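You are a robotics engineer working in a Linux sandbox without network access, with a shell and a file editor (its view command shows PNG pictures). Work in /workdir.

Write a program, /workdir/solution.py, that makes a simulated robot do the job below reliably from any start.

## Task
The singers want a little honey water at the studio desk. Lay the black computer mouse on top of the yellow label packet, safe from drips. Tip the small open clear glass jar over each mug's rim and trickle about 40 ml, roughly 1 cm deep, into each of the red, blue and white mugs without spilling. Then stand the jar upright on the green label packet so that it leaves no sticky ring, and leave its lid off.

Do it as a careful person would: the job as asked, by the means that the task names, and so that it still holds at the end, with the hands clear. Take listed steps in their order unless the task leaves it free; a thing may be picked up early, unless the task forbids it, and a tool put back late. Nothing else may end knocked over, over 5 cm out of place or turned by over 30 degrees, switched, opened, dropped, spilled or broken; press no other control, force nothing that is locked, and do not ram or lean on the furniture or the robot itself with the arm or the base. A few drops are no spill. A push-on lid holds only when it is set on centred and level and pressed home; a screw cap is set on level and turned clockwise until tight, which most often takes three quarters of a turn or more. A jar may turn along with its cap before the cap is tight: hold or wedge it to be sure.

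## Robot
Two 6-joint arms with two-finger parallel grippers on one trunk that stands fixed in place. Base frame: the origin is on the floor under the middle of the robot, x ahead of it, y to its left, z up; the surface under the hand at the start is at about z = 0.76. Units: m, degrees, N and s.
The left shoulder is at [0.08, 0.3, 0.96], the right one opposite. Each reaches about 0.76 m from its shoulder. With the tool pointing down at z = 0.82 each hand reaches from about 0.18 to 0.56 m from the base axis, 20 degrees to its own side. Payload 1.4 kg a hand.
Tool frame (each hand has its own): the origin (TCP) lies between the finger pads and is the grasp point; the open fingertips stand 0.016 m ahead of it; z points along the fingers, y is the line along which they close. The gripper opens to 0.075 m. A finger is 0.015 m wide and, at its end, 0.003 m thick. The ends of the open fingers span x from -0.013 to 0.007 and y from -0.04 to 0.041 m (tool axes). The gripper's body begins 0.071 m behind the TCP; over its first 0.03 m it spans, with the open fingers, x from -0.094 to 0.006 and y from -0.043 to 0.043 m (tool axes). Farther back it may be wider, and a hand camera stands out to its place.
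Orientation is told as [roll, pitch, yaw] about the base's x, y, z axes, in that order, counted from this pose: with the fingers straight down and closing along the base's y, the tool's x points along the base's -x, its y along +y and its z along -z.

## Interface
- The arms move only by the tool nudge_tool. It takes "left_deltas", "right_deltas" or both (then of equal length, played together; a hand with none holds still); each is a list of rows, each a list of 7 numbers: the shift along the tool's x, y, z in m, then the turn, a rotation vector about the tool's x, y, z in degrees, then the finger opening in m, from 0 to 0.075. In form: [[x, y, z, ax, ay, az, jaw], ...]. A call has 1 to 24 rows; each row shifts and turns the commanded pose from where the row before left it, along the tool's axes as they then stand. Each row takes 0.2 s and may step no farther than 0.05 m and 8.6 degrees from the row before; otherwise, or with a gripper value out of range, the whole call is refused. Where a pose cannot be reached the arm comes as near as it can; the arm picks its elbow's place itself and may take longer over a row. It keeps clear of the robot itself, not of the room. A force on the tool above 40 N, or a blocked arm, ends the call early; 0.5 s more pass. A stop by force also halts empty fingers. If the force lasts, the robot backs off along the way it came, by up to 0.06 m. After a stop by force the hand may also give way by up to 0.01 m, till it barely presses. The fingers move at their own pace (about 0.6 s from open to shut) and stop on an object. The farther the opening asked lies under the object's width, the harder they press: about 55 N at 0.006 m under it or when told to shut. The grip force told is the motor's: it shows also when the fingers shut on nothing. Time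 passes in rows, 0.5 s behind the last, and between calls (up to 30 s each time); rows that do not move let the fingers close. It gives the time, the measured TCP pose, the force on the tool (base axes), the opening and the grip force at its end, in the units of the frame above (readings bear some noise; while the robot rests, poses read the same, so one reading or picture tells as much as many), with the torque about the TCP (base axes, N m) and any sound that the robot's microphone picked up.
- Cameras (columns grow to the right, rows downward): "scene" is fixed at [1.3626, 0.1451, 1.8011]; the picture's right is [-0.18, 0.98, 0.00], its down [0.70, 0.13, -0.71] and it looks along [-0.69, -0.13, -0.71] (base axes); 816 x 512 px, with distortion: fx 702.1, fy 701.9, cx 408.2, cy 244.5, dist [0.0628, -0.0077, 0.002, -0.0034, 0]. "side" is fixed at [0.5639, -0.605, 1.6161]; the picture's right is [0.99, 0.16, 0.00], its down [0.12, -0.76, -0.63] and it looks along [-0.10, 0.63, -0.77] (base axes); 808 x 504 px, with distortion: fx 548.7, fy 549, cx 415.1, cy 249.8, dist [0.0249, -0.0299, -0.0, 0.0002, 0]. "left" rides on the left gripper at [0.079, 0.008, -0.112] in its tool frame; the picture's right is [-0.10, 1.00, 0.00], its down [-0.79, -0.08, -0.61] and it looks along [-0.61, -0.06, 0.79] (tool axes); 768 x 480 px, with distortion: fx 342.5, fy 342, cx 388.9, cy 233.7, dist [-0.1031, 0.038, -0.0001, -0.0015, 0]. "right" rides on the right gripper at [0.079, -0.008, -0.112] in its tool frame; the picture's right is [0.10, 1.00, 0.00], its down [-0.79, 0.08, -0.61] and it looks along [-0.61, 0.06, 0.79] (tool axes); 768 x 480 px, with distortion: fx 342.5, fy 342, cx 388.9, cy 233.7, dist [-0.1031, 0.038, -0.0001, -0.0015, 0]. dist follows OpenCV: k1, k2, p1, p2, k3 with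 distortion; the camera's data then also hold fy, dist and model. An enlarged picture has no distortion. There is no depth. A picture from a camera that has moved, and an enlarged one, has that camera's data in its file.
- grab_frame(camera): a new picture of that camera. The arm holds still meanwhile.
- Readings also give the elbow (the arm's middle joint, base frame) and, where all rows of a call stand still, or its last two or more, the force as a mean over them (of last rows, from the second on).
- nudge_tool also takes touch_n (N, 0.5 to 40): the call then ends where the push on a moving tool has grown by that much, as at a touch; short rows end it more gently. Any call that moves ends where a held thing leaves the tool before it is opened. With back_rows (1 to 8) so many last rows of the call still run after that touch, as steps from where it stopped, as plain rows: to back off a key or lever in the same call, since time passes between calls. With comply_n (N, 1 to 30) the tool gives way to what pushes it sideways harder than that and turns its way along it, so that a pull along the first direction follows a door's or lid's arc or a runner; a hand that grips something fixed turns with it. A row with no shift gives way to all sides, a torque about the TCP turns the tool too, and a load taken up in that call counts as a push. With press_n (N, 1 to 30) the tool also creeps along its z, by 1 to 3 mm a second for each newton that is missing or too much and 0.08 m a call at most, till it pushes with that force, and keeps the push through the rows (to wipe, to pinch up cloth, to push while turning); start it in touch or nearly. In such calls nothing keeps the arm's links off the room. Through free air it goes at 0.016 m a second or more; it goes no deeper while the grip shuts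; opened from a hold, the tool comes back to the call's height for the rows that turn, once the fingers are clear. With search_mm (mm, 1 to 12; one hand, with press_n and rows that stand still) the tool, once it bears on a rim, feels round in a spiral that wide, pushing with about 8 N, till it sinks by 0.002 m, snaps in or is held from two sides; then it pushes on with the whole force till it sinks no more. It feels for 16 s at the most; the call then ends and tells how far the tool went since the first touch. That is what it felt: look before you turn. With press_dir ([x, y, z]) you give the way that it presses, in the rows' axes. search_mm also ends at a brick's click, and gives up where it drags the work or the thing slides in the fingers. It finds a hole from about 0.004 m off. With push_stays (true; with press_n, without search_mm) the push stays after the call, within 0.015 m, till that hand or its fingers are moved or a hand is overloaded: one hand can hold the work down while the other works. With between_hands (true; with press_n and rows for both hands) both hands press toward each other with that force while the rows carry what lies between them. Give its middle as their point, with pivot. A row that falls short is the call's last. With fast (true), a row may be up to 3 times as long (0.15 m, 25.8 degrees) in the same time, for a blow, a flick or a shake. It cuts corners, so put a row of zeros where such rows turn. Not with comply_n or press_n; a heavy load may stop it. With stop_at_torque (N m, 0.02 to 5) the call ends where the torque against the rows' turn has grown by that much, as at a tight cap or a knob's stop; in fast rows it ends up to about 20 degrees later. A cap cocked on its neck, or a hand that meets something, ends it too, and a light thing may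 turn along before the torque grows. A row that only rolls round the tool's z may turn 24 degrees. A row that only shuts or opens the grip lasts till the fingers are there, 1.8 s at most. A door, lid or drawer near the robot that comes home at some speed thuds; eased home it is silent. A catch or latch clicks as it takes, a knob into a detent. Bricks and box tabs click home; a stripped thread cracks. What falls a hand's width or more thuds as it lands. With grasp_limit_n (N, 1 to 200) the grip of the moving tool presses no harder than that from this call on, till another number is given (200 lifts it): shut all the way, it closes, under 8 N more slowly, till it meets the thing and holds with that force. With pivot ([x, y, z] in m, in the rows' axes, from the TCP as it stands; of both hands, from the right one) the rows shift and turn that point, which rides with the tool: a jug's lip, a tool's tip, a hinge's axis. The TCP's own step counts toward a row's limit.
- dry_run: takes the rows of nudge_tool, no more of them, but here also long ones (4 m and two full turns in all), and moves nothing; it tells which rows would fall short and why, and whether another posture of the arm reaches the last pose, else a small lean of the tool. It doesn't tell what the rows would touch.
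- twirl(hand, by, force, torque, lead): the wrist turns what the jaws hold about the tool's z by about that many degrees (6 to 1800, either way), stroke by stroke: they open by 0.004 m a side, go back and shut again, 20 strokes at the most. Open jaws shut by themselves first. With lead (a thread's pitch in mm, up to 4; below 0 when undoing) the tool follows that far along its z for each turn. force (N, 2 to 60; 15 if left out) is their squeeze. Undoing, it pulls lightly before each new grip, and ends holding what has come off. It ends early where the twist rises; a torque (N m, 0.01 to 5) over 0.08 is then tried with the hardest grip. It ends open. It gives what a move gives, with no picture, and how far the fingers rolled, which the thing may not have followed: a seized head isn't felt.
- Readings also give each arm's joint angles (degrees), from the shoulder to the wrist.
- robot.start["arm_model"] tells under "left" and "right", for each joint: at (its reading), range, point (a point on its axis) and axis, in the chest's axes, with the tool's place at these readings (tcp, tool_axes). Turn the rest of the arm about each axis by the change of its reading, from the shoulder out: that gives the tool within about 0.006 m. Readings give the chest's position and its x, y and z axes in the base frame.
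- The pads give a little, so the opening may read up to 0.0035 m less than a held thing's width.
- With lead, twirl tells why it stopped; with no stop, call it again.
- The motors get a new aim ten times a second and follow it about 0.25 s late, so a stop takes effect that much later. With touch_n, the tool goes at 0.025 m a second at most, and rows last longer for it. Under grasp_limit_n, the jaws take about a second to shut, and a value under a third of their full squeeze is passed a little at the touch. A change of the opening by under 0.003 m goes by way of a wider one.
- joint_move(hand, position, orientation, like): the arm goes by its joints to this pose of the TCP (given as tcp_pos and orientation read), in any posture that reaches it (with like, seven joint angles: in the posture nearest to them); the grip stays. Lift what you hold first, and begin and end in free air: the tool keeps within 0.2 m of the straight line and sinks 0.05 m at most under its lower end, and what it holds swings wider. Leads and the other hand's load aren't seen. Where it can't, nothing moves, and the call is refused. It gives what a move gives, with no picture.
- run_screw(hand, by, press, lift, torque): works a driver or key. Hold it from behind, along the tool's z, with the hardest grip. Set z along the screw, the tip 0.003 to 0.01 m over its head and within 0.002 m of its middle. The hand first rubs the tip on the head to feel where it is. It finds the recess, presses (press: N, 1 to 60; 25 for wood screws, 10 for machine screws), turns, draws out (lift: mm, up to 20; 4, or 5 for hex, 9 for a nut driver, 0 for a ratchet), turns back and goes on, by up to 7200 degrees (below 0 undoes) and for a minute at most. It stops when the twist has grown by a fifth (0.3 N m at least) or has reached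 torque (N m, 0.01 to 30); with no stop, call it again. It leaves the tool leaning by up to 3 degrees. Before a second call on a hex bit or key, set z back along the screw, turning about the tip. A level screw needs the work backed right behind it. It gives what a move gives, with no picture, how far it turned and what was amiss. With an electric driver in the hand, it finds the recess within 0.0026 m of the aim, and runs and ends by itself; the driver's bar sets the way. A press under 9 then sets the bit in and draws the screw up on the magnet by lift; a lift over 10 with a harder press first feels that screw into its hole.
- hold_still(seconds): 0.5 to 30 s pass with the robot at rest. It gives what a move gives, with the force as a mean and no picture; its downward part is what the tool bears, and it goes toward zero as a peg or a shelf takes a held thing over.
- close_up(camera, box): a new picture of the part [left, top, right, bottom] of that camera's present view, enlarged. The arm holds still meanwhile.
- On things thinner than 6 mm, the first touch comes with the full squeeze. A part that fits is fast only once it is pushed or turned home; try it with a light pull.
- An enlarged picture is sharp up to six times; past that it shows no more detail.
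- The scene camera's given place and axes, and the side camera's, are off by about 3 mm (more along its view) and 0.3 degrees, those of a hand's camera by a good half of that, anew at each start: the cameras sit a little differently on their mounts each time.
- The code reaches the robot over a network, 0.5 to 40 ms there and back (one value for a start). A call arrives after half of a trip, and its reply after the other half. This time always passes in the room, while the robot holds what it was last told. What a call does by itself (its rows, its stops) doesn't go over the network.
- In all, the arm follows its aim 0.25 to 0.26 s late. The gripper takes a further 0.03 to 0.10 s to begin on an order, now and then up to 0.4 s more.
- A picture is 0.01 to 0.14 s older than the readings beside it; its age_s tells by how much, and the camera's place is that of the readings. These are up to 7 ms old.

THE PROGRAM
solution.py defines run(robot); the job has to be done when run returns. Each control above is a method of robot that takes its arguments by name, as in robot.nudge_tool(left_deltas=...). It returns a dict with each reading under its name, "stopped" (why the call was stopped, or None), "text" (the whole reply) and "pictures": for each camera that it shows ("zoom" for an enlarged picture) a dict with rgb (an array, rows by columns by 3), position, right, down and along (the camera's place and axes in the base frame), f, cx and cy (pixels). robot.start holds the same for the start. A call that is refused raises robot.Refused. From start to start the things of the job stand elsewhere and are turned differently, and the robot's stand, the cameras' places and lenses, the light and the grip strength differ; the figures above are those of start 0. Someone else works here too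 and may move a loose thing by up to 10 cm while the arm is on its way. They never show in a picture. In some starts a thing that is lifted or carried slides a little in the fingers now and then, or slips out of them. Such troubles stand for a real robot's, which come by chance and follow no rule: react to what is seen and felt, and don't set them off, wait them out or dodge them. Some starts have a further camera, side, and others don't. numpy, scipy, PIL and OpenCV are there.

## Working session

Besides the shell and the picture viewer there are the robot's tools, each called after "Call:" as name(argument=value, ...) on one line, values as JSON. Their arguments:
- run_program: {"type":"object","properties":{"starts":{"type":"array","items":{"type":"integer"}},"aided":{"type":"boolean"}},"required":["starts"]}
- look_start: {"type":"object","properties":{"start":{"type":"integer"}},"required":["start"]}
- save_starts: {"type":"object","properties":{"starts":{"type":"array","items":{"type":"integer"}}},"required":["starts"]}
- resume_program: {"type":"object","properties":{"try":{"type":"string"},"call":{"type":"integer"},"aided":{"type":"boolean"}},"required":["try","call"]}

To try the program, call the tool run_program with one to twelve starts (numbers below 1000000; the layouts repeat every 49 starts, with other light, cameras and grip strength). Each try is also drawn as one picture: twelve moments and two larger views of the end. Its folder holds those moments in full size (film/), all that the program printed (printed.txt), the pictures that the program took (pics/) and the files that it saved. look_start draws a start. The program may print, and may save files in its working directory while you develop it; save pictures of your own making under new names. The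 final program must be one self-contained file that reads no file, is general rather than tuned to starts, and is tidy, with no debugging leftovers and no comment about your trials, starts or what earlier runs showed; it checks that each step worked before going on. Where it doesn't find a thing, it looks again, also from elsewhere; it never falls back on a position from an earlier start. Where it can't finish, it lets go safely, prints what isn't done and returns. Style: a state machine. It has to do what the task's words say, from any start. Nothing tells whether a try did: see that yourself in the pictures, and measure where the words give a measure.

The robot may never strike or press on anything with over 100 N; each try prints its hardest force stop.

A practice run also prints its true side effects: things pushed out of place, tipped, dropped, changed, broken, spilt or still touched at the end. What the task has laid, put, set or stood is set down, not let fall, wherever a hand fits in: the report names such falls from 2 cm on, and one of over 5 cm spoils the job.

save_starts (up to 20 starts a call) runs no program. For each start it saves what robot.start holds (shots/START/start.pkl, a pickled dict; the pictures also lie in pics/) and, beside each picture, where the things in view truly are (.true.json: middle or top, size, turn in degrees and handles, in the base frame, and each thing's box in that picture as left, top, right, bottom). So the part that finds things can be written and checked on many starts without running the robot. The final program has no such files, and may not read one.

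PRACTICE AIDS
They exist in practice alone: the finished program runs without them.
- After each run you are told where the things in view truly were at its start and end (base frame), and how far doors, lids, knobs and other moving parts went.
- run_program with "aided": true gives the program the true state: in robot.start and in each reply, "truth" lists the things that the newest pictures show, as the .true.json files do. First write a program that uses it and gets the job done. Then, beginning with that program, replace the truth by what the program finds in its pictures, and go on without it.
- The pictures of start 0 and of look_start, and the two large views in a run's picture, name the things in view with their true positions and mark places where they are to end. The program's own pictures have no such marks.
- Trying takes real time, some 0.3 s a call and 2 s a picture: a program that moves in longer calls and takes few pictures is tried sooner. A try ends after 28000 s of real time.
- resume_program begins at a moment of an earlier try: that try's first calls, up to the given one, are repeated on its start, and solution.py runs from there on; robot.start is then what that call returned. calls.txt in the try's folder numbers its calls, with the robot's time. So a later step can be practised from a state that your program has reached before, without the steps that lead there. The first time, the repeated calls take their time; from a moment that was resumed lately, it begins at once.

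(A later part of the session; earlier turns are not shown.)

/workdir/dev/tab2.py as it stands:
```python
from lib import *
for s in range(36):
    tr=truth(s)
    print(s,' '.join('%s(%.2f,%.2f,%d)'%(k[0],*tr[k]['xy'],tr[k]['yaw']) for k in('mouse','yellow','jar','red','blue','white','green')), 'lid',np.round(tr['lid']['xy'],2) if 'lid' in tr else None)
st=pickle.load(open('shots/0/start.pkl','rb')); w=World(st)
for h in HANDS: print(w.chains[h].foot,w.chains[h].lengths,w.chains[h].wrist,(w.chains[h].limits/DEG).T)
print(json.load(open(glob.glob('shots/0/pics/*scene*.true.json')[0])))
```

```bash
cd /workdir && cat src/d_world.py src/e_arm.py
```

```text
# ----------------------------------------------------------------------------------------------
# The estimate: one Kalman filter holds the things' places and the errors of cameras and arms.
# ----------------------------------------------------------------------------------------------

def read_pose(reply, hand):
    pose = shift(*reply[hand + "_tcp_pos"])
    pose[:3, :3] = Rotation.from_euler("xyz", reply[hand + "_orientation"], degrees=True).as_matrix()
    return pose @ spin(Y, np.pi)


class Belief:
    """A normal distribution over named groups of six numbers."""

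    def __init__(self, keys):
        self.slots = {key: slice(6 * k, 6 * k + 6) for k, key in enumerate(keys)}
        self.mean = np.zeros(6 * len(keys))
        self.cov = np.zeros((len(self.mean),) * 2)

    def __getitem__(self, key):
        return self.mean[self.slots[key]]

    def loosen(self, key, spread, keep=1.0):
        """Keep a share of what is known of a group, and add new doubt."""
        slot = self.slots[key]
        share = np.ones(len(self.mean))
        share[slot] = keep
        self.mean = self.mean * share
        self.cov = self.cov * np.outer(share, share)
        self.cov[slot, slot] += np.diag(np.square(spread))

    def slopes(self, pose_of, keys):
        """How a pose shifts and turns, about the base's origin, with each of the numbers."""
        undo, slopes = inverse(pose_of()), np.zeros((6, len(self.mean)))
        for index in np.r_[tuple(self.slots[key] for key in keys)]:
            self.mean[index] += 1e-6
            change = pose_of() @ undo
            self.mean[index] -= 1e-6
            slopes[:, index] = change[[0, 1, 2, 2, 0, 1], [3, 3, 3, 1, 2, 0]] / 1e-6
        return slopes


# An outline as it should show in a view. slopes: the thing's move against the camera for each
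# number of the belief; flow: the pixels' move for each part of that; noise: the model's own error.
Sighting = namedtuple("Sighting", "name pixels normals skin flow slopes noise scale share")


class World:
    def __init__(self, start):
        self.cameras = list(start["pictures"])
        self.fixed = [camera for camera in self.cameras if camera not in HANDS]
        self.lenses = {camera: View(camera, picture) for camera, picture in start["pictures"].items()}
        self.chains = {hand: Chain(start["arm_model"][hand], np.array(start["chest position"])) for hand in HANDS}
        self.belief = Belief([*SHAPES, *[("mount", camera) for camera in self.cameras],
                              *[(error, hand) for hand in HANDS for error in ARM_ERRORS]])
        self.mounts, self.joints, self.openings = {}, {}, {}
        self.anchors, self.holders, self.loads = {}, {}, {}
        for camera, picture in start["pictures"].items():
            self.mounts[camera] = camera_pose(picture)
            if camera in HANDS:
                self.mounts[camera] = inverse(read_pose(start, camera)) @ self.mounts[camera]
            self.belief.loosen(("mount", camera), HAND_MOUNT_ERROR if camera in HANDS else FIXED_MOUNT_ERROR)
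        for hand in HANDS:
            for error, spread in ARM_ERRORS.items():
                self.belief.loosen((error, hand), spread)
        self.take_readings(start)

    def take_readings(self, reply):
        for hand in HANDS:
            joints = self.chains[hand].solve(read_pose(reply, hand))[0]
            keep = np.exp(-np.linalg.norm(joints - self.joints.get(hand, joints)) / PLAY_TRAVEL)
            self.belief.loosen(("play", hand), ARM_ERRORS["play"] * np.sqrt(1 - keep ** 2), keep)
            self.joints[hand], self.openings[hand] = joints, reply[hand + "_opening"]

    # Where everything is believed to be.

    def torques(self, hand, joints):
        """What the thing in a hand adds to the load on each joint."""
        if hand not in self.loads:
            return np.zeros(6)
        weight, point = self.loads[hand]
        return weight * self.chains[hand].levers(joints, point)

    def joint_errors(self, hand, joints):
        belief = self.belief
        return belief["offset", hand] + belief["play", hand] + belief["flex", hand] * self.torques(hand, joints)

    def tool(self, hand):
        return self.chains[hand].tool(self.joints[hand] + self.joint_errors(hand, self.joints[hand]))

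    def eye(self, camera):
        mount = self.mounts[camera] @ from_step(self.belief["mount", camera])
        return self.tool(camera) @ mount if camera in HANDS else mount

    def pose(self, name):
        if name in HANDS:
            return self.tool(name)
        pose = self.anchors[name] @ from_step(self.belief[name])
        return self.tool(self.holders[name]) @ pose if self.holders[name] else pose

    def put(self, name, pose, spread, holder=None):
        """Start afresh with a thing's pose; with a holder, it rides in that hand from now on."""
        self.anchors[name] = inverse(self.tool(holder)) @ pose if holder else pose
        self.holders[name] = holder
        self.belief.loosen(name, spread, keep=0)

    def forget(self, name):
        self.anchors.pop(name, None)

    # What a camera should see.

    def hidden(self, view, points, own=None):
        """Which points (base frame) the view misses: out of the picture, or behind a thing or an arm."""
        eye = self.eye(view.camera)
        local = carry(inverse(eye), points)
        pixels = view.project(local)
        hidden = ~view.covers(pixels) | (local[:, 2] < 0.03)
        if own in HANDS:
            return hidden
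        lengths = np.linalg.norm(local, axis=1)[:, None]
        rays = unit(eye[:3, 3] - points)
        probes = points[:, None] + rays[:, None] * np.minimum(np.arange(0.002, 0.3, 0.008), lengths)[..., None]
        for name in self.anchors:
            if name != own:
                hidden |= SHAPES[name].distance(carry(inverse(self.pose(name)), probes)).min(1) < 0.002
        for hand in HANDS:
            if hand == view.camera:
                mask = np.zeros(view.rgb.shape[:2], np.uint8)
                for piece in GRIPPER.pieces(self.openings[hand]):
                    hull = cv2.convexHull(np.int32(view.project(carry(inverse(eye) @ self.tool(hand), piece))))
                    cv2.fillConvexPoly(mask, hull, 1)
                    cv2.polylines(mask, [hull], True, 1, round(view.focal[0] / 35))
                hidden |= sample(mask, pixels[None])[0] > 0
            else:
                centres, radii = self.arm_balls(hand, self.tool(hand), self.openings[hand])
                offsets = centres - points[:, None]
                along = np.clip(np.einsum("pbc,pc->pb", offsets, rays), 0, lengths)
                hidden |= (np.linalg.norm(offsets - along[..., None] * rays[:, None], axis=2) < radii + 0.01).any(1)
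        return hidden

    def arm_balls(self, hand, tools, opening):
        """Centres and radii of balls that fill the hand and the arm's links at these tool poses."""
        chain, balls = self.chains[hand], GRIPPER.balls(opening)
        frames = chain.frames(chain.solve(tools)[0])
        centres = [carry(tools, balls[:, :3])] + [carry(f, link[:, :3]) for f, link in zip(frames, LINK_BALLS)]
        return np.concatenate(centres, axis=-2), np.vstack([balls, *LINK_BALLS])[:, 3]

    def sightings(self, view, names):
        def arm_keys(hand):
            return [(error, hand) for error in ARM_ERRORS if hand in HANDS]

        camera, found = view.camera, []
        eye = self.eye(camera)
        undo = inverse(eye)
        eye_slopes = self.belief.slopes(lambda: self.eye(camera), [("mount", camera), *arm_keys(camera)])
        for name in names:
            pose = self.pose(name)
            seen_from = (inverse(pose) @ eye)[:3, 3]
            if name in HANDS:
                (points, tangents), keys, exactness = GRIPPER.outline(self.openings[name]), arm_keys(name), 0.5
                skin = points
            else:
                (points, tangents), skin = SHAPES[name].outline(seen_from), SHAPES[name].skin(seen_from)
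                keys, exactness = [name, *arm_keys(self.holders[name])], 2.0 if name == "mouse" else 1.0
            shown = ~self.hidden(view, carry(pose, points), name)
            if shown.sum() < 16 or shown.mean() < 0.2:
                continue
            points, tangents = carry(pose, points[shown]), tangents[shown] @ (undo @ pose)[:3, :3].T
            pixels, normals = view.trace(carry(undo, points), tangents)
            middle = points.mean(0)
            moves = [*np.eye(3), *[np.cross(axis, points - middle) for axis in np.eye(3)]]
            flow = np.stack([view.project(carry(undo, points + 1e-5 * m)) - pixels for m in moves], -1) / 1e-5
            slopes = self.belief.slopes(lambda: self.pose(name), keys) - eye_slopes
            slopes[:3] += np.cross(slopes[3:].T, middle).T
            ray = middle - eye[:3, 3]
            scale = view.focal[0] / np.linalg.norm(ray)
            noise = np.diag([0.0003 ** 2 + (0.3 / scale) ** 2] * 3 + [(0.5 * DEG) ** 2] * 3)
            noise[:3, :3] += np.outer(ray, ray) * (0.008 + 0.3 / (0.08 * scale)) ** 2
            found.append(Sighting(name, pixels, normals, view.project(carry(undo @ pose, skin)), flow, slopes,
                                  noise * exactness ** 2, scale, shown.mean()))
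        return found

    def doubt(self, sighting):
        """How the middle of a sighting moves with the belief, and its covariance in pixels."""
        slopes = sighting.flow.mean(0) @ sighting.slopes
        return slopes, slopes @ self.belief.cov @ slopes.T + np.eye(2) * max(1.0, 0.001 * sighting.scale) ** 2

    # Fitting the belief to a picture.

    def snap(self, view, name):
        """Pull the belief to the best match of one outline within its range of doubt."""
        for sighting in self.sightings(view, [name]):
            slopes, doubt = self.doubt(sighting)
            blur = int(np.clip(round(0.002 * sighting.scale), 1, 6))
            shifts = np.stack(grid(*[np.arange(-r, r, max(0.7 * blur, r / 35))
                                     for r in 3.5 * np.sqrt(np.diag(doubt))]), 1)
            oddness = np.einsum("hi,ij,hj->h", shifts, np.linalg.inv(doubt), shifts)
            score = (view.match_outline(sighting.pixels + shifts[:, None], sighting.normals, blur)
                     + 0.15 * view.match_colour(sighting.skin + shifts[:, None], SKINS[name]) - 0.004 * oddness)
            gain = self.belief.cov @ slopes.T @ np.linalg.inv(doubt)
            if score.max() > 0.25:
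                self.belief.mean = self.belief.mean + gain @ shifts[np.argmax(score)]
                self.belief.cov = self.belief.cov - gain @ doubt @ gain.T

    def refine(self, view, names, mean, cov, reaches=(0.006, 0.003, 0.0015)):
        """Update the prior (mean, cov) by the edges near the outlines; gives each outline's share of hits."""
        belief, support = self.belief, {}
        belief.cov = cov
        for reach in reaches:
            seen = self.sightings(view, names)
            if not seen:
                belief.mean, belief.cov = mean, cov
                return {}
            slopes = np.vstack([s.slopes for s in seen])
            doubt = slopes @ cov @ slopes.T + block_diag(*[s.noise for s in seen])
            firmness, expected = np.linalg.inv(doubt), slopes @ (mean - belief.mean)
            edges = [view.edges(s.pixels, s.normals, max(4.0, 1.5 * reach * s.scale)) for s in seen]
            flows = [np.einsum("pc,pcm->pm", s.normals, s.flow) for s in seen]
            moves = np.zeros(len(slopes))
            for width in np.geomspace(0.6 * reach, 0.3 * reach, 6):
                weights, pulls = [], []
                for s, (offsets, strengths), flow, move in zip(seen, edges, flows, moves.reshape(-1, 6)):
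                    sigma = max(0.8, width * s.scale)
                    chances = strengths * np.exp(-0.5 * ((offsets - (flow @ move)[:, None]) / sigma) ** 2)
                    total = chances.sum(1)
                    weight = 1 / ((total + 0.2) * (2 * max(0.8, 0.0005 * s.scale)) ** 2)
                    weights.append(flow.T @ (flow * (weight * total)[:, None]))
                    pulls.append(flow.T @ (weight * (chances * offsets).sum(1)))
                    support[s.name] = float(np.mean(total > 0.04))
                information = block_diag(*weights)
                moves = np.linalg.solve(firmness + information, firmness @ expected + np.concatenate(pulls))
            belief.mean = mean + cov @ slopes.T @ firmness @ (moves - expected)
        learnt = cov @ slopes.T @ np.linalg.solve(np.eye(len(doubt)) + information @ doubt, information) @ slopes @ cov
        belief.cov = cov - (learnt + learnt.T) / 2
        self.surprise = float((moves - expected) @ firmness @ (moves - expected))
        return {s.name: support[s.name] for s in seen}

    def observe(self, view, names=None):
        """Learn from a picture. Tells for each thing that should show in it how well it does (0 to 1)."""
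        belief = self.belief
        seen = sorted(self.sightings(view, names or list(self.anchors)),
                      key=lambda s: (s.name in ("jar", "mouse")) * 0.4 - s.share)
        names = [s.name for s in seen]
        vague = any(np.sqrt(np.trace(self.doubt(s)[1])) > 0.009 * s.scale for s in seen)
        mean, cov, trials = belief.mean.copy(), belief.cov.copy(), []
        for first in range(min(len(names), 4 if vague else 1)):
            belief.mean, belief.cov = mean.copy(), cov
            for name in names[first:] + names[:first]:
                self.snap(view, name)
            support = self.refine(view, names, mean, cov)
            trials.append((sum(support.values()), support, belief.mean))
            if min(support.values(), default=0) > SEEN:
                break
        if not trials:
            return {}
        _, support, belief.mean = max(trials, key=lambda trial: trial[0])
        support.update(self.refine(view, [name for name in support if support[name] > SEEN], mean, cov, (0.003, 0.0015)))
        return support

    # Searching the desk.

    def search(self, view, shape, colour, level=DESK_Z, count=4):
        """The best places for a shape on the desk, as (score, pose), wherever the view shows it."""
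        undo = inverse(self.eye(view.camera))

        def pixels_at(spots, points):
            return view.project(np.float32(carry(undo, spots))[:, None] + np.float32(points @ undo[:3, :3].T))

        spots = np.stack(grid(np.arange(0.05, 0.92, 0.004), np.arange(-0.68, 0.72, 0.004), [level]), 1)
        spots = spots[(np.hypot(spots[:, 0], spots[:, 1]) > 0.22) & (np.hypot(spots[:, 0], spots[:, 1]) < 0.94)]
        spots = spots[view.covers(pixels_at(spots, np.array([[0, 0, shape.height / 2]]))[:, 0])]
        tiles = np.floor(spots[:, :2] / 0.06) @ [1000, 1]
        found = []
        for tile in np.unique(tiles):
            here = spots[tiles == tile]
            tinted = view.match_colour(pixels_at(here, arc(0.025, 0.9 * shape.height, spacing=0.012)[0]), colour)
            on_desk = view.match_colour(pixels_at(here, arc(0.085, 0, spacing=0.035)[0]), "wood")
            here = here[(on_desk > 0.15) & (tinted >= shape.least_tint)]
            if len(here) == 0:
                continue
            middle = shift(*here.mean(0))
            blur = int(np.clip(round(0.003 * view.focal[0] / (undo @ middle)[2, 3]), 2, 6))
            for turn in spin(Z, shape.turns):
                local = undo @ middle @ turn
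                eye = inverse(local)[:3, 3]
                points, tangents = shape.outline(eye)
                normals = view.trace(carry(local, points), tangents @ local[:3, :3].T)[1]
                score = (view.match_outline(pixels_at(here, carry(turn, points)), normals, blur)
                         + shape.tint_weight * view.match_colour(pixels_at(here, carry(turn, shape.skin(eye))), colour))
                found.append((score.max() / (1 + shape.tint_weight), shift(*here[np.argmax(score)]) @ turn))
        best = []
        for score, pose in sorted(found, key=lambda hit: -hit[0]):
            if len(best) < count and all(np.linalg.norm((pose - other)[:3, 3]) > 0.04 for _, other in best):
                best.append((score, pose))
        return best


# ----------------------------------------------------------------------------------------------
# Moving an arm
# ----------------------------------------------------------------------------------------------

class Setback(Exception):
    """A step didn't work."""


class Arm:
    """Takes the true tool along given poses, making up for joint errors, sag and friction."""

    def __init__(self, robot, world, hand):
        self.robot, self.world, self.hand = robot, world, hand
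        self.chain = world.chains[hand]
        self.command = world.joints[hand].copy()
        self.trim = np.zeros(6)
        self.jaw = OPEN

    def sag(self, joints):
        return self.world.torques(self.hand, joints) / STIFFNESS

    def lead(self):
        """How far the command is ahead of each joint, apart from the sag."""
        joints = self.world.joints[self.hand]
        return self.command + self.sag(joints) - joints

    def follow(self, poses, **options):
        """Play one row for each pose. Returns why the arm stopped early, or None."""
        world, hand = self.world, self.hand
        begin = reached = world.joints[hand]
        lead, sense = self.lead(), np.zeros(6)
        aims = [self.chain.tool(self.command)]
        for joints in self.chain.solve(np.array(poses))[0]:
            goal = joints - world.joint_errors(hand, joints)
            moving = np.abs(goal - reached) > 0.08 * DEG
            sense, reached = np.where(moving, np.sign(goal - reached), sense), np.where(moving, goal, reached)
            lead = lead + sense * np.maximum(FRICTION - sense * (lead - self.trim), 0)
            aim = np.clip(goal + lead - self.sag(goal), *(self.chain.limits + [DEG, -DEG]).T)
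            aim[2] = max(aim[2], LEAST_ELBOW)
            aims.extend(between(aims[-1], self.chain.tool(aim), 0.049, 8.5 * DEG))
        rows = [[*(to_step(inverse(a) @ b) / np.repeat([1, DEG], 3)).tolist(), self.jaw]
                for a, b in zip(aims, aims[1:] + aims[-1:])]
        for first in range(0, len(rows), 24):
            reply = self.robot.nudge_tool(**{hand + "_deltas": rows[first:first + 24]}, **options)
            world.take_readings(reply)
            if reply["stopped"]:
                self.command = world.joints[hand] - self.sag(world.joints[hand])
                return reply["stopped"]
        self.command = aim
        moved = np.abs(world.joints[hand] - begin) > 0.15 * DEG
        self.trim += 0.4 * moved * (self.lead() - 1.2 * sense * FRICTION - self.trim)
        self.goal = goal
        return None
```

```bash
cd /workdir && cat dev/e5.py dev/rec.py dev/mk.sh dev/lib.py dev/util.py dev/p.sh dev/v6.py
```

```text
def named(T):
    g=lambda n:[t for t in T if t['name']==n]
    o={'mouse':g('computer mouse')[0],'jar':g('honey jar')[0]}
    o.update(zip(['yellow packet','green packet'],g('label packet'))); o.update(zip(MUGS,g('mug')))
    return {k:shift(*t['centre'][:2],t['foot_top_z'][0])@spin(Z,t['yaw']*DEG)@shift(-.019*(k in MUGS)) for k,t in o.items()}
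def main(robot):
    import os,re
    print(os.getcwd())
    for var in range(99):
        try: os.mkdir('/tmp/var%d'%var); break
        except FileExistsError: pass
    phi,dip,speed=[(60,25,2.5),(60,25,9),(30,22,2.5),(15,22,2.5),(0,22,2.5),(15,22,9)][var%6]; print('VARIANT',var,phi,dip,speed); phi*=DEG; dip*=DEG
    np.set_printoptions(precision=1,suppress=True,linewidth=190)
    w=World(robot.start); arms={h:Arm(robot,w,h) for h in HANDS}
    for n,p in named(robot.start['truth']).items(): w.put(n,p,[5e-4,5e-4,2e-4,1e-3,1e-3,.006])
    def rep(h,T,s):
        a=arms[h]; r=robot.log[-1][2]; r['dbg']=dict(goal=a.goal,cmd=a.command,trim=a.trim.copy(),load=w.loads.get(h))
        print(len(robot.log)-1,h[0],r['time'],'err',(w.tool(h)-T)[:3,3]*1000,'dq',(w.joints[h]-a.goal)/DEG,'trim',a.trim/DEG,r[h+'_opening'],s or '',r.get('sound',''))
    def lin(h,T,**k): rep(h,T,arms[h].follow(between(w.tool(h),T,**k)))
    def go(h,T):
        c=w.chains[h]; q0,q1=c.solve(w.tool(h))[0],c.solve(T)[0]
        n=int(max(np.abs(q1-q0).sum()/(10*DEG),np.linalg.norm(to_step(inverse(w.tool(h))@T)[3:])/(6*DEG),np.abs(q1-q0)[:3].max()/(3.5*DEG)))+1
        rep(h,T,arms[h].follow(c.tool(q0+(q1-q0)*np.linspace(0,1,n+1)[1:,None])))
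    def look(cam,held=False):
        r=robot.grab_frame(camera=cam); v=View(cam,r['pictures'][cam])
        print('  look',len(robot.log)-1,cam,{k[0]:round(x,2) for k,x in w.observe(v,[n for n in w.anchors if held or not w.holders[n]]).items()},'lean %.1f'%(lean_of(w.pose('jar'))/DEG),[(x['tilt'],(carry(w.pose('jar'),np.array([[0,0,.048]]))[0]-x['centre'])*1000) for x in r['truth'] if x['name']=='honey jar'])
        robot.log[-1][2]['dbg']=dict(eye=w.eye(cam),poses={n:w.pose(n) for n in w.anchors})
        return v
    def zoom(cam,P,half):
        l=w.lenses[cam]; p=carry(inverse(w.eye(cam)),np.array([P]))[0]; u=l.project(p); s=half*l.focal[0]/p[2]
        box=np.r_[np.maximum(u-s,0),np.minimum(u+s,l.size)].astype(int).tolist()
        try: robot.close_up(camera=cam,box=box); robot.log[-1][2]['dbg']=dict(eye=w.eye(cam),poses={n:w.pose(n) for n in w.anchors})
        except robot.Refused as e: print(e)
    for h in HANDS: lin(h,shift(z=.07)@w.tool(h))
    h='right'; grasp=lambda: shift(*w.pose('jar')[:3,3])@shift(z=.061)@pointing(12*DEG,dip)@shift(z=-.005)
    go(h,shift(z=.07)@grasp()@shift(z=-.08)@spin(Y,35*DEG)); v=look(h); w.refine(v,[h],w.belief.mean.copy(),w.belief.cov)
    for d in(.08,.04,.04,0): lin(h,grasp()@shift(z=-d),length=.01); look(h)
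    arms[h].jaw=0.; T=w.tool(h); rep(h,T,arms[h].follow([T]*3))
    I=inverse(w.tool(h))@w.pose('jar'); c=carry(I,np.array([[0,0,.06]]))[0]; I=shift(c[0],0,c[2])@inverse(pointing(0,np.arctan2(-I[2,2],-I[0,2])))@shift(z=-.06)
    w.put('jar',w.tool(h)@I,[.002,1e-4,.002,1e-3,1.5*DEG,1e-3],h); look(h,True)
    mass=.33; com=lambda:carry(inverse(w.tool(h))@w.pose('jar'),np.array([[0,0,.037]]))[0]
    w.loads[h]=(9.81*mass,com())
    lin(h,shift(z=.115)@T,length=.008); look(h); zoom(h,carry(w.pose('jar'),np.array([[0,0,.04]]))[0],.05)
    def pose(name,t):
        M=w.pose(name); I=inverse(w.pose('jar'))@w.tool(h); hd=bearing(M[:3,3]-w.chains[h].foot)+90*DEG-phi*.5
        base=shift(*M[:3,3])@spin(Z,hd)@shift(-.010,0,.095)
        Js=base@shift(z=np.arange(.015,.13,.002))@spin(Y,t)@shift(-.026,0,-.096)@spin(Z,phi-90*DEG)
        gb=GRIPPER.balls(.07); cl=np.minimum(MUG.distance(carry(inverse(M)@Js,JAR.balls[:,:3])).min(1),(MUG.distance(carry(inverse(M)@Js@I,gb[:,:3]))-gb[:,3]).min(1))
        return Js[np.argmax(cl>(.012 if t>45*DEG else .018))]@I
    for name,t0,t1 in(('red mug',52,69),('blue mug',62,77.5),('white mug',70,86)):
        M=w.pose(name)[:3,3]
        lin(h,pose(name,0),length=.015); look(h)
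        Ts=[pose(name,t*DEG) for t in np.r_[np.arange(4,t0-2,4),t0-1,t0]]; rep(h,Ts[-1],arms[h].follow(Ts)); look(h)
        lin(h,pose(name,(t0+2)*DEG),angle=DEG); look(h); print('   lip over rim',carry(w.pose('jar'),arc(.026,.096)[0])[:,2].min()-.855)
        Ts=[pose(name,t*DEG) for t in np.linspace(t0+2,t1-2,int((t1-t0-4)/speed/.2)+1)[1:]]; rep(h,Ts[-1],arms[h].follow(Ts[-23:]))
        zoom('scene',M+[0,-.02,.10],.06); look(h)
        lin(h,pose(name,t1*DEG),angle=.5*DEG); zoom('scene',M+[0,-.02,.10],.06); robot.hold_still(seconds=2); zoom('scene',M+[0,-.02,.10],.06); look(h)
        Ts=[pose(name,t*DEG) for t in np.linspace(t1,0,22)[1:]]; rep(h,Ts[-1],arms[h].follow(Ts)); mass-=.04; w.loads[h]=(9.81*mass,com())
        look(h); zoom(h,carry(w.pose('jar'),np.array([[0,0,.04]]))[0],.05)
    K=w.pose('green packet')[:3,3]; I=inverse(w.pose('jar'))@w.tool(h); T=shift(*K)@shift(z=.02)@spin(Z,18*DEG-bearing(I[:3,2]))@I
    lin(h,shift(z=.10)@T,length=.015); look(h); lin(h,shift(z=.015)@T,length=.01); look(h)
    for z in(.005,-.001): lin(h,shift(z=z)@T,length=.002)
    a=arms[h]; lead=a.lead(); del w.loads[h]
    A=w.chains[h].tool(a.command); a.command=w.joints[h]+lead; B=between(A,w.chains[h].tool(a.command),.004); 
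    w.take_readings(robot.nudge_tool(right_deltas=[[*(to_step(inverse(x)@y)/np.repeat([1,DEG],3)).tolist(),0.] for x,y in zip([A,*B],B)]))
    look(h); arms[h].jaw=OPEN; T=w.tool(h); rep(h,T,arms[h].follow([T]*3)); w.put('jar',shift(*w.pose('jar')[:2,3],.78),[.003,.003,3e-4,1e-3,1e-3,1e-3]); look(h)
    zoom(h,carry(w.pose('jar'),np.array([[0,0,.04]]))[0],.05)
    lin(h,T@shift(z=-.05),length=.008); lin(h,shift(z=.12)@T@shift(z=-.05))
    for name in MUGS[::-1]:
        M=w.pose(name)[:3,3]; g='left' if name=='red mug' else 'right'; c=w.chains[g]; r=np.linalg.norm((M-c.foot)[:2])
        if g=='left': go('right',shift(.35,-.45,1.0)@pointing(-30*DEG,60*DEG))
        go(g,shift(*c.foot[:2],.95)@spin(Z,bearing(M-c.foot))@shift(min(r,.50))@pointing(0,70*DEG if r>.45 else 80*DEG)); look(g); zoom(g,M+[0,0,.07],.06)
    go('left',shift(.35,.45,1.0)@pointing(30*DEG,60*DEG))
    for name in MUGS: zoom('side',w.pose(name)[:3,3]+[0,0,.06],.07)
import pickle,time
class Rec:
    def __init__(s,robot):
        s._r=robot; s.start=robot.start; s.Refused=robot.Refused; s.log=[('start',{},s._strip(robot.start))]
    def _strip(s,r):
        r=dict(r)
        r['pictures']={c:{**{k:v for k,v in p.items() if k!='rgb'},'jpg':cv2.imencode('.jpg',p['rgb'][...,::-1],[1,97,cv2.IMWRITE_JPEG_SAMPLING_FACTOR,cv2.IMWRITE_JPEG_SAMPLING_FACTOR_444])[1]} for c,p in (r.get('pictures') or {}).items()}
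        return r
    def __getattr__(s,n):
        f=getattr(s._r,n)
        def g(**k):
            t=time.time(); r=f(**k); q=s._strip(r); q['wall']=time.time()-t; s.log.append((n,k,q)); return r
        return g
    def save(s): pickle.dump(s.log,open('log.pkl','wb'))
def run(robot):
    robot=Rec(robot)
    try: main(robot)
    finally: robot.save(); print(' '*3000)
#!/bin/bash
cd /workdir; LC_ALL=C; cat src/*.py dev/rec.py "$@" > solution.py; python3 -c "import ast;ast.parse(open('solution.py').read())"
import sys,os,time
os.environ['OPENBLAS_NUM_THREADS']='1'
sys.path.insert(0,'/workdir/dev')
from util import *; from montage import montage
for _f in sorted(glob.glob('/workdir/src/*.py')): exec(compile(open(_f).read(),_f,'exec'))
np.set_printoptions(precision=2,suppress=True,linewidth=190)
def tpose(tr,n):
    t=tr[n.split()[0]]; return shift(*t['xy'],t['foot_top_z'][0])@spin(Z,t['yaw']*DEG)
def overlay(w,v,sup=None):
    im=gam(v.rgb)
    for s in w.sightings(v,list(w.anchors)+[h for h in HANDS if h==v.camera]):
        dots(im,s.pixels,(0,255,0) if not sup or sup.get(s.name,1)>SEEN else (0,0,255),1.2)
        if sup and s.name in sup: cv2.putText(im,'%.2f'%sup[s.name],tuple(int(x) for x in s.pixels.mean(0)),0,.6,(255,0,255),2)
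    return im
import pickle,cv2,numpy as np,glob,json
def load(run):
    L=pickle.load(open(glob.glob(f'/workdir/runs/{run}/log.pkl')[0],'rb'))
    return L
def dec(p):
    p=dict(p); p['rgb']=cv2.imdecode(p['jpg'],1)[...,::-1].copy(); return p
def pic(L,i): return dec(list(L[i][2]['pictures'].values())[0])
def gam(rgb,g=.6): return np.ascontiguousarray((255*(rgb[...,::-1]/255.)**g).astype(np.uint8))
def poly(im,uv,col=(0,255,0),closed=True):
    uv=np.asarray(uv); 
    if np.all(np.isfinite(uv)) and np.abs(uv).max()<1e5: cv2.polylines(im,[np.round(uv*16).astype(np.int32)],closed,col,1,cv2.LINE_AA,4)
def dots(im,uv,col=(0,255,0),r=1):
    for u in uv:
        if np.all(np.isfinite(u)) and np.abs(u).max()<1e4: cv2.circle(im,(int(round(u[0]*16)),int(round(u[1]*16))),int(r*16),col,-1,cv2.LINE_AA,4)
def truth(s):
    T={}
    for f in sorted(glob.glob(f'/workdir/shots/{s}/pics/*.true.json'),key=lambda f:'scene' not in f):
        for t in json.load(open(f))['things']:
            if 'size' in t: T.setdefault((t['name'],tuple(t['centre'])),t)
    return named(list(T.values()))
def named(T):
    g=lambda n:[t for t in T if t['name']==n]
    o={'mouse':g('computer mouse')[0],'jar':g('honey jar')[0]}
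    o.update(zip(['yellow','green'],g('label packet'))); o.update(zip(['red','blue','white'],g('mug')))
    if g('lid'): o['lid']=g('lid')[0]
    for k,t in o.items():
        c=np.array(t['centre'][:2]); a=np.radians(t['yaw'])
        if k in('red','blue','white'): c=c-0.019*np.array([np.cos(a),np.sin(a)])
        t['xy']=c
    return o
#!/bin/bash
sed "s/'//g;s/array(//g;s/  */ /g;s/\. / /g;s/\[ /[/g;s/: /:/g" /workdir/runs/$1/printed.txt | grep -v '^ *$'
from lib import *
def unroll(v,T,r=.0335,half=1.35):
    near=bearing(inverse(T)[:3,3]); z,a=np.meshgrid(np.arange(.07,-.002,-.0002),near+np.linspace(-half,half,240),indexing='ij')
    im=gam(sample(v.rgb,v.project(carry(T,np.stack([r*np.cos(a),r*np.sin(a),z],-1).reshape(-1,3))).reshape(*z.shape,2)),.7)
    for k in range(0,70,5): y=int((70-k)*5); cv2.line(im,(0,y),(10 if k%10 else 20,y),(0,255,0)); cv2.line(im,(230 if k%10 else 220,y),(240,y),(0,255,0)); k%10 or cv2.putText(im,str(k),(22,y+4),0,.4,(0,255,0))
    return im
if __name__=='__main__':
  rows=[]
  for ss in((98,49),(0,245)):
    ims=[]
    for s in ss:
      L=load(f'008_start{s}')
      for i in [i for i,(n,k,r) in enumerate(L) if n=='close_up' and k['camera']=='right'][:4]:
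        v=View('side',pic(L,i)); d=L[i][2]['dbg']
        st=dict(L[0][2]); st['pictures']={c:dec(p) for c,p in st['pictures'].items()}; w=World(st); w.mounts['side']=d['eye']; w.put('jar',d['poses']['jar'],[1e-3,1e-3,4e-3,.02,.02,1e-4])
        w.hidden=lambda v,p,o=None:~v.covers(v.project(carry(inverse(w.eye('side')),p))); w.observe(v)
        ims.append(unroll(v,inverse(w.eye('side'))@w.pose('jar')))
    rows.append(np.hstack(ims))
  cv2.imwrite('out/m1.png',np.vstack(rows))
```

View /workdir/start0/pics/000_scene.png

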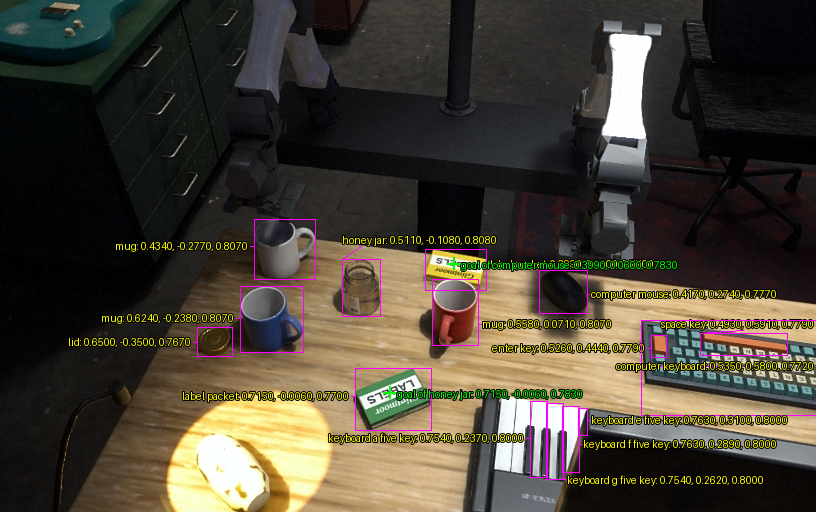

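View /workdir/runs/008_start245/film.png

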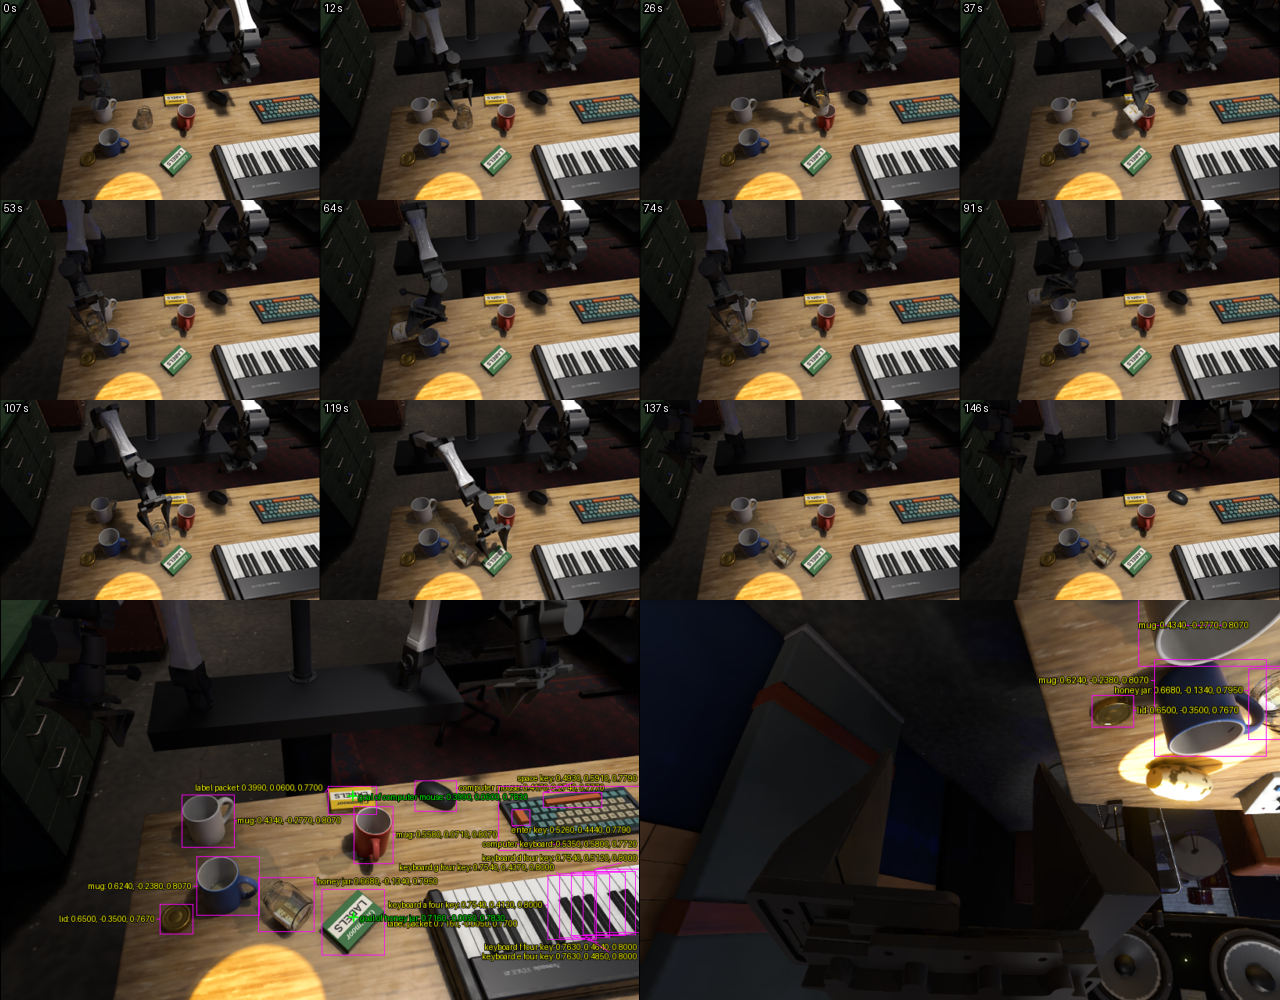

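```bash
cd /workdir && python3 dev/tab2.py; cat dev/v3.py; cat dev/montage.py
```

```text
0 m(0.42,0.27,-49) y(0.40,0.06,-94) j(0.51,-0.11,4) r(0.54,0.07,-8) b(0.62,-0.26,74) w(0.44,-0.29,121) g(0.71,-0.01,-54) lid [ 0.65 -0.35]
1 m(0.59,0.08,2) y(0.46,0.09,-158) j(0.40,-0.09,-176) r(0.68,0.05,92) b(0.65,-0.23,-179) w(0.52,-0.33,-12) g(0.59,-0.07,-3) lid [ 0.65 -0.35]
2 m(0.42,0.25,59) y(0.46,0.11,-3) j(0.40,-0.04,166) r(0.67,0.10,-50) b(0.64,-0.18,161) w(0.45,-0.27,-4) g(0.54,-0.07,172) lid [ 0.6 -0.3]
3 m(0.47,0.20,-170) y(0.41,0.06,-177) j(0.42,-0.04,12) r(0.62,0.07,-80) b(0.71,-0.17,-95) w(0.43,-0.21,5) g(0.61,-0.07,9) lid [ 0.65 -0.35]
4 m(0.56,0.31,-104) y(0.38,0.12,-16) j(0.41,-0.05,-115) r(0.62,0.13,-166) b(0.55,-0.16,105) w(0.45,-0.29,-2) g(0.60,-0.01,-8) lid [ 0.6 -0.3]
5 m(0.61,0.22,-96) y(0.39,0.15,74) j(0.51,0.08,-178) r(0.72,0.06,101) b(0.57,-0.16,21) w(0.46,-0.14,-122) g(0.59,-0.01,0) lid [ 0.65 -0.3 ]
6 m(0.53,0.21,113) y(0.38,0.07,-93) j(0.45,-0.09,162) r(0.71,0.04,93) b(0.60,-0.12,-85) w(0.40,-0.28,71) g(0.58,0.04,-99) lid [ 0.65 -0.35]
7 m(0.41,0.21,89) y(0.45,0.09,138) j(0.37,-0.06,-99) r(0.68,0.07,-178) b(0.64,-0.15,1) w(0.48,-0.17,-85) g(0.58,-0.05,-4) lid [ 0.6  -0.35]
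8 m(0.59,0.24,4) y(0.38,0.08,-16) j(0.36,-0.05,-33) r(0.65,0.07,-170) b(0.64,-0.22,154) w(0.46,-0.21,-145) g(0.56,-0.06,132) lid [ 0.6  -0.35]
9 m(0.48,0.29,-87) y(0.40,0.14,168) j(0.45,-0.03,-139) r(0.55,0.14,-63) b(0.66,-0.11,-32) w(0.39,-0.16,166) g(0.55,-0.10,-84) lid [ 0.6 -0.3]
10 m(0.55,0.24,-128) y(0.47,0.09,178) j(0.41,-0.06,24) r(0.71,0.03,85) b(0.62,-0.18,10) w(0.42,-0.29,-175) g(0.59,0.05,95) lid [ 0.65 -0.35]
11 m(0.48,0.22,-66) y(0.36,0.07,43) j(0.34,-0.11,-132) r(0.57,0.05,164) b(0.60,-0.25,15) w(0.45,-0.26,-142) g(0.57,-0.06,23) lid [ 0.6  -0.35]
12 m(0.34,0.53,19) y(0.29,0.28,73) j(0.40,0.18,-95) r(0.50,0.42,117) b(0.61,0.23,97) w(0.53,0.07,87) g(0.41,0.35,131) lid None
13 m(0.16,0.51,122) y(0.25,0.39,-40) j(0.34,0.28,-150) r(0.37,0.51,141) b(0.60,0.34,-34) w(0.55,0.07,162) g(0.48,0.37,41) lid None
14 m(0.51,0.19,-9) y(0.54,0.07,169) j(0.47,-0.03,44) r(0.70,0.07,-33) b(0.65,-0.25,5) w(0.50,-0.29,-121) g(0.59,-0.06,0) lid [ 0.65 -0.35]
15 m(0.62,0.28,8) y(0.43,0.05,99) j(0.57,0.00,140) r(0.77,-0.03,-67) b(0.76,-0.27,-4) w(0.57,-0.37,-70) g(0.60,-0.21,-78) lid [ 0.7 -0.4]
16 m(0.53,0.31,-144) y(0.42,0.12,-32) j(0.46,-0.05,124) r(0.62,0.10,-129) b(0.63,-0.21,-65) w(0.49,-0.18,-140) g(0.59,-0.06,0) lid [ 0.65 -0.35]
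17 m(0.53,0.22,86) y(0.52,0.13,-178) j(0.45,0.00,-130) r(0.77,0.07,-97) b(0.68,-0.12,-5) w(0.59,-0.28,171) g(0.64,-0.01,0) lid [ 0.7 -0.3]
18 m(0.59,0.25,41) y(0.38,0.07,95) j(0.41,-0.10,-37) r(0.71,0.01,-8) b(0.66,-0.23,41) w(0.47,-0.26,-132) g(0.59,0.00,98) lid [ 0.65 -0.35]
19 m(0.68,0.20,-142) y(0.43,0.02,-88) j(0.57,0.05,92) r(0.70,0.08,178) b(0.71,-0.25,154) w(0.51,-0.29,-160) g(0.64,-0.06,0) lid [ 0.7  -0.35]
20 m(0.52,0.22,-95) y(0.47,0.03,47) j(0.42,-0.11,72) r(0.65,0.02,-174) b(0.72,-0.18,-93) w(0.56,-0.37,-168) g(0.60,-0.13,-110) lid [ 0.65 -0.4 ]
21 m(0.66,0.29,117) y(0.51,0.13,174) j(0.57,-0.02,-67) r(0.65,0.11,-31) b(0.76,-0.15,-46) w(0.54,-0.23,-109) g(0.70,-0.02,177) lid [ 0.7 -0.3]
22 m(0.44,0.34,-128) y(0.40,0.12,153) j(0.55,0.12,59) r(0.70,0.11,153) b(0.65,-0.14,104) w(0.46,-0.28,-159) g(0.59,-0.01,0) lid [ 0.65 -0.3 ]
23 m(0.56,0.29,97) y(0.38,0.15,-90) j(0.39,0.02,41) r(0.67,0.03,39) b(0.67,-0.14,89) w(0.44,-0.30,179) g(0.55,0.04,-104) lid [ 0.6 -0.3]
24 m(0.41,0.15,0) y(0.41,0.04,-174) j(0.46,-0.15,-36) r(0.55,0.05,87) b(0.68,-0.25,46) w(0.50,-0.30,-172) g(0.70,-0.07,35) lid [ 0.65 -0.4 ]
25 m(0.53,0.16,-172) y(0.41,0.05,-73) j(0.44,-0.14,-3) r(0.61,-0.03,179) b(0.72,-0.16,-3) w(0.49,-0.29,-176) g(0.60,-0.14,-3) lid [ 0.65 -0.4 ]
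26 m(0.56,0.28,142) y(0.39,0.19,82) j(0.45,0.05,117) r(0.71,0.13,-86) b(0.62,-0.13,-180) w(0.48,-0.23,-143) g(0.59,0.04,0) lid [ 0.65 -0.25]
27 m(0.53,0.22,-47) y(0.36,0.16,-174) j(0.36,0.03,47) r(0.60,-0.04,-11) b(0.61,-0.19,53) w(0.41,-0.18,-16) g(0.48,0.05,169) lid [ 0.6 -0.3]
28 m(0.57,0.23,-177) y(0.40,0.09,111) j(0.55,0.09,75) r(0.68,0.09,3) b(0.71,-0.05,-80) w(0.43,-0.11,162) g(0.55,-0.04,-103) lid [ 0.65 -0.3 ]
29 m(0.50,0.19,98) y(0.42,0.04,-112) j(0.42,-0.15,107) r(0.67,0.01,168) b(0.67,-0.25,2) w(0.50,-0.29,-170) g(0.53,-0.03,-82) lid [ 0.65 -0.4 ]
30 m(0.62,0.23,21) y(0.45,0.11,152) j(0.41,-0.11,-135) r(0.60,0.06,15) b(0.64,-0.22,-165) w(0.50,-0.35,13) g(0.61,-0.06,22) lid [ 0.65 -0.35]
31 m(0.57,0.25,138) y(0.45,0.03,12) j(0.41,-0.16,92) r(0.64,-0.01,12) b(0.72,-0.14,-77) w(0.46,-0.38,140) g(0.61,-0.20,-85) lid [ 0.65 -0.4 ]
32 m(0.56,0.25,-38) y(0.46,0.06,179) j(0.40,-0.10,-94) r(0.62,0.04,102) b(0.67,-0.31,89) w(0.44,-0.26,58) g(0.66,-0.14,93) lid [ 0.65 -0.4 ]
33 m(0.54,0.28,-152) y(0.41,0.10,98) j(0.52,-0.06,15) r(0.53,0.12,-81) b(0.73,-0.17,-96) w(0.45,-0.26,20) g(0.71,-0.01,15) lid [ 0.65 -0.35]
34 m(0.60,0.10,-80) y(0.44,-0.01,107) j(0.56,-0.05,173) r(0.70,0.00,0) b(0.73,-0.26,107) w(0.52,-0.21,11) g(0.69,-0.11,-19) lid [ 0.7 -0.4]
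35 m(0.57,0.28,-10) y(0.40,0.11,-12) j(0.46,-0.02,-54) r(0.69,0.07,-15) b(0.61,-0.18,13) w(0.43,-0.23,42) g(0.68,-0.06,165) lid [ 0.65 -0.35]
[0.06 0.3  0.96] [0.02 0.26 0.25 0.07] [-0.04  0.   -0.17] [[-148.   -178.    -11.76  -74.23  -88.   -118.  ]
 [ 173.     28.    161.24  101.77   88.    118.  ]]
[ 0.06 -0.3   0.96] [0.02 0.26 0.25 0.07] [-0.04 -0.   -0.17] [[-148.   -178.01  -11.75  -74.24  -88.   -118.  ]
 [ 173.     27.99  161.25  101.76   88.    118.  ]]
{'time_s': 0.0, 'things': [{'name': 'computer mouse', 'centre': [0.417, 0.274, 0.777], 'size': [0.066, 0.097, 0.035], 'yaw': -49.0, 'tilt': 0, 'foot_top_z': [0.76, 0.795], 'box': [539, 270, 587, 313]}, {'name': 'label packet', 'centre': [0.399, 0.06, 0.77], 'size': [0.11, 0.07, 0.02], 'yaw': -94.0, 'tilt': 0, 'foot_top_z': [0.76, 0.78], 'box': [425, 249, 486, 290]}, {'name': 'honey jar', 'centre': [0.511, -0.108, 0.808], 'size': [0.07, 0.07, 0.096], 'yaw': 4.0, 'tilt': 0, 'foot_top_z': [0.76, 0.856], 'box': [342, 259, 380, 316]}, {'name': 'mug', 'centre': [0.558, 0.071, 0.807], 'size': [0.116, 0.078, 0.095], 'yaw': -8.0, 'tilt': 0, 'foot_top_z': [0.76, 0.855], 'handles': [[0.611, 0.064, 0.815]], 'box': [432, 279, 478, 345]}, {'name': 'mug', 'centre': [0.624, -0.238, 0.807], 'size': [0.116, 0.078, 0.095], 'yaw': 74.0, 'tilt': 0, 'foot_top_z': [0.76, 0.855], 'handles': [[0.639, -0.186, 0.815]], 'box': [240, 286, 303, 352]}, {'name': 'mug', 'centre': [0.434, -0.277, 0.807], 'size': [0.116, 0.078, 0.095], 'yaw': 121.0, 'tilt': 0, 'foot_top_z': [0.76, 0.855], 'handles': [[0.406, -0.231, 0.815]], 'box': [254, 219, 315, 279]}, {'name': 'label packet', 'centre': [0.715, -0.006, 0.77], 'size': [0.11, 0.07, 0.02], 'yaw': -54.0, 'tilt': 0, 'foot_top_z': [0.76, 0.78], 'box': [355, 368, 431, 430]}, {'name': 'enter key', 'centre':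 [0.526, 0.444, 0.779], 'handles': [[0.526, 0.444, 0.785]], 'moves': 'slides', 'axis': [0.0, 0.0, -1.0], 'now': -0.0, 'shut_open': [0.0, 0.002], 'box': [651, 335, 666, 357]}, {'name': 'lid', 'centre': [0.65, -0.35, 0.767], 'size': [0.06, 0.059, 0.014], 'yaw': -90.0, 'tilt': 0, 'foot_top_z': [0.76, 0.774], 'box': [197, 327, 232, 356]}, {'name': 'space key', 'centre': [0.493, 0.591, 0.779], 'handles': [[0.493, 0.591, 0.785]], 'moves': 'slides', 'axis': [0.0, 0.0, -1.0], 'now': -0.0, 'shut_open': [0.0, 0.002], 'box': [700, 333, 787, 355]}, {'name': 'computer keyboard', 'centre': [0.535, 0.58, 0.772], 'size': [0.324, 0.132, 0.024], 'yaw': -90.0, 'tilt': 0, 'foot_top_z': [0.76, 0.784], 'box': [641, 320, 842, 415]}, {'name': 'keyboard d five key', 'centre': [0.754, 0.337, 0.8], 'handles': [[0.723, 0.337, 0.807]], 'moves': 'turns', 'axis': [0.0, -1.0, 0.0], 'pivot': [0.915, 0.35, 0.797], 'now': -0.0, 'shut_open': [0.0, 2.0]}, {'name': 'keyboard g five key', 'centre': [0.754, 0.262, 0.8], 'handles': [[0.723, 0.262, 0.807]], 'moves': 'turns', 'axis': [0.0, -1.0, 0.0], 'pivot': [0.915, 0.275, 0.797], 'now': -0.0, 'shut_open': [0.0, 2.0], 'box': [546, 403, 563, 479]}, {'name': 'keyboard a five key', 'centre': [0.754, 0.237, 0.8], 'handles': [[0.723, 0.237, 0.807]], 'moves': 'turns', 'axis': [0.0, -1.0, 0.0], 'pivot': [0.915, 0.25, 0.797], 'now': -0.0, 'shut_open': [0.0, 2.0], 'box': [530, 401, 547, 477]}, {'name': 'keyboard e five key', 'centre': [0.763, 0.31, 0.8], 'handles': [[0.723, 0.312, 0.807]], 'moves': 'turns', 'axis': [0.0, -1.0, 0.0], 'pivot': [0.915, 0.325, 0.797], 'now': -0.0, 'shut_open': [0.0, 2.0], 'box': [578, 408, 587, 435]}, {'name': 'keyboard f five key', 'centre': [0.763, 0.289, 0.8], 'handles': [[0.723, 0.287, 0.807]], 'moves': 'turns', 'axis': [0.0, -1.0, 0.0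], 'pivot': [0.915, 0.3, 0.797], 'now': -0.0, 'shut_open': [0.0, 2.0], 'box': [562, 406, 579, 472]}]}
from lib import *
ims=[];lb=[]
for s in(98,49,245):
    L=load(f'008_start{s}'); ix=[i for i,(n,k,r) in enumerate(L) if n=='close_up' and i>82]
    for i in ix[3:]+ix[:1]:
        v=View('x',pic(L,i)); d=L[i][2]['dbg']; im=gam(v.rgb,.55); name=(MUGS[::-1]+MUGS)[ix.index(i)]
        st=dict(L[0][2]); st['pictures']={c:dec(p) for c,p in st['pictures'].items()}; w=World(st); w.mounts['side']=d['eye']; v.camera='side'; w.put(name,d['poses'][name],[1e-4]*6)
        w.hidden=lambda v,p,o=None:~v.covers(v.project(carry(inverse(w.eye('side')),p))); w.observe(v)
        T=inverse(w.eye('side'))@w.pose(name); far=bearing(inverse(T)[:3,3])+np.pi
        for z in(.005,.01,.015,.02,.025): dots(im,v.project(carry(T,arc(.0355,z,far,.5,.009)[0])),(0,255,0) if z!=.015 else (0,0,255),.9)
        ims.append(im); lb.append(f'{s} {i}')
montage(ims,'out/m1.png',4,500,lb)
import sys,cv2,numpy as np
def montage(files,out,cols=3,w=640,labels=None):
    ims=[]
    for i,f in enumerate(files):
        im=cv2.imread(f) if isinstance(f,str) else f
        if im is None: im=np.zeros((400,640,3),np.uint8)
        h=int(round(w*0.625))
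        s=min(w/im.shape[1],h/im.shape[0])
        r=cv2.resize(im,None,fx=s,fy=s,interpolation=cv2.INTER_AREA if s<1 else cv2.INTER_CUBIC)[:h,:w]
        c=np.zeros((h,w,3),np.uint8); c[:r.shape[0],:r.shape[1]]=r
        t=labels[i] if labels else (f[-30:] if isinstance(f,str) else str(i))
        cv2.putText(c,str(t),(4,16),0,0.5,(0,255,255),1)
        ims.append(c)
    while len(ims)%cols: ims.append(np.zeros_like(ims[0]))
    cv2.imwrite(out,np.vstack([np.hstack(ims[i:i+cols]) for i in range(0,len(ims),cols)]))
if __name__=='__main__':
    montage(sys.argv[4:],sys.argv[1],int(sys.argv[2]),int(sys.argv[3]))
```

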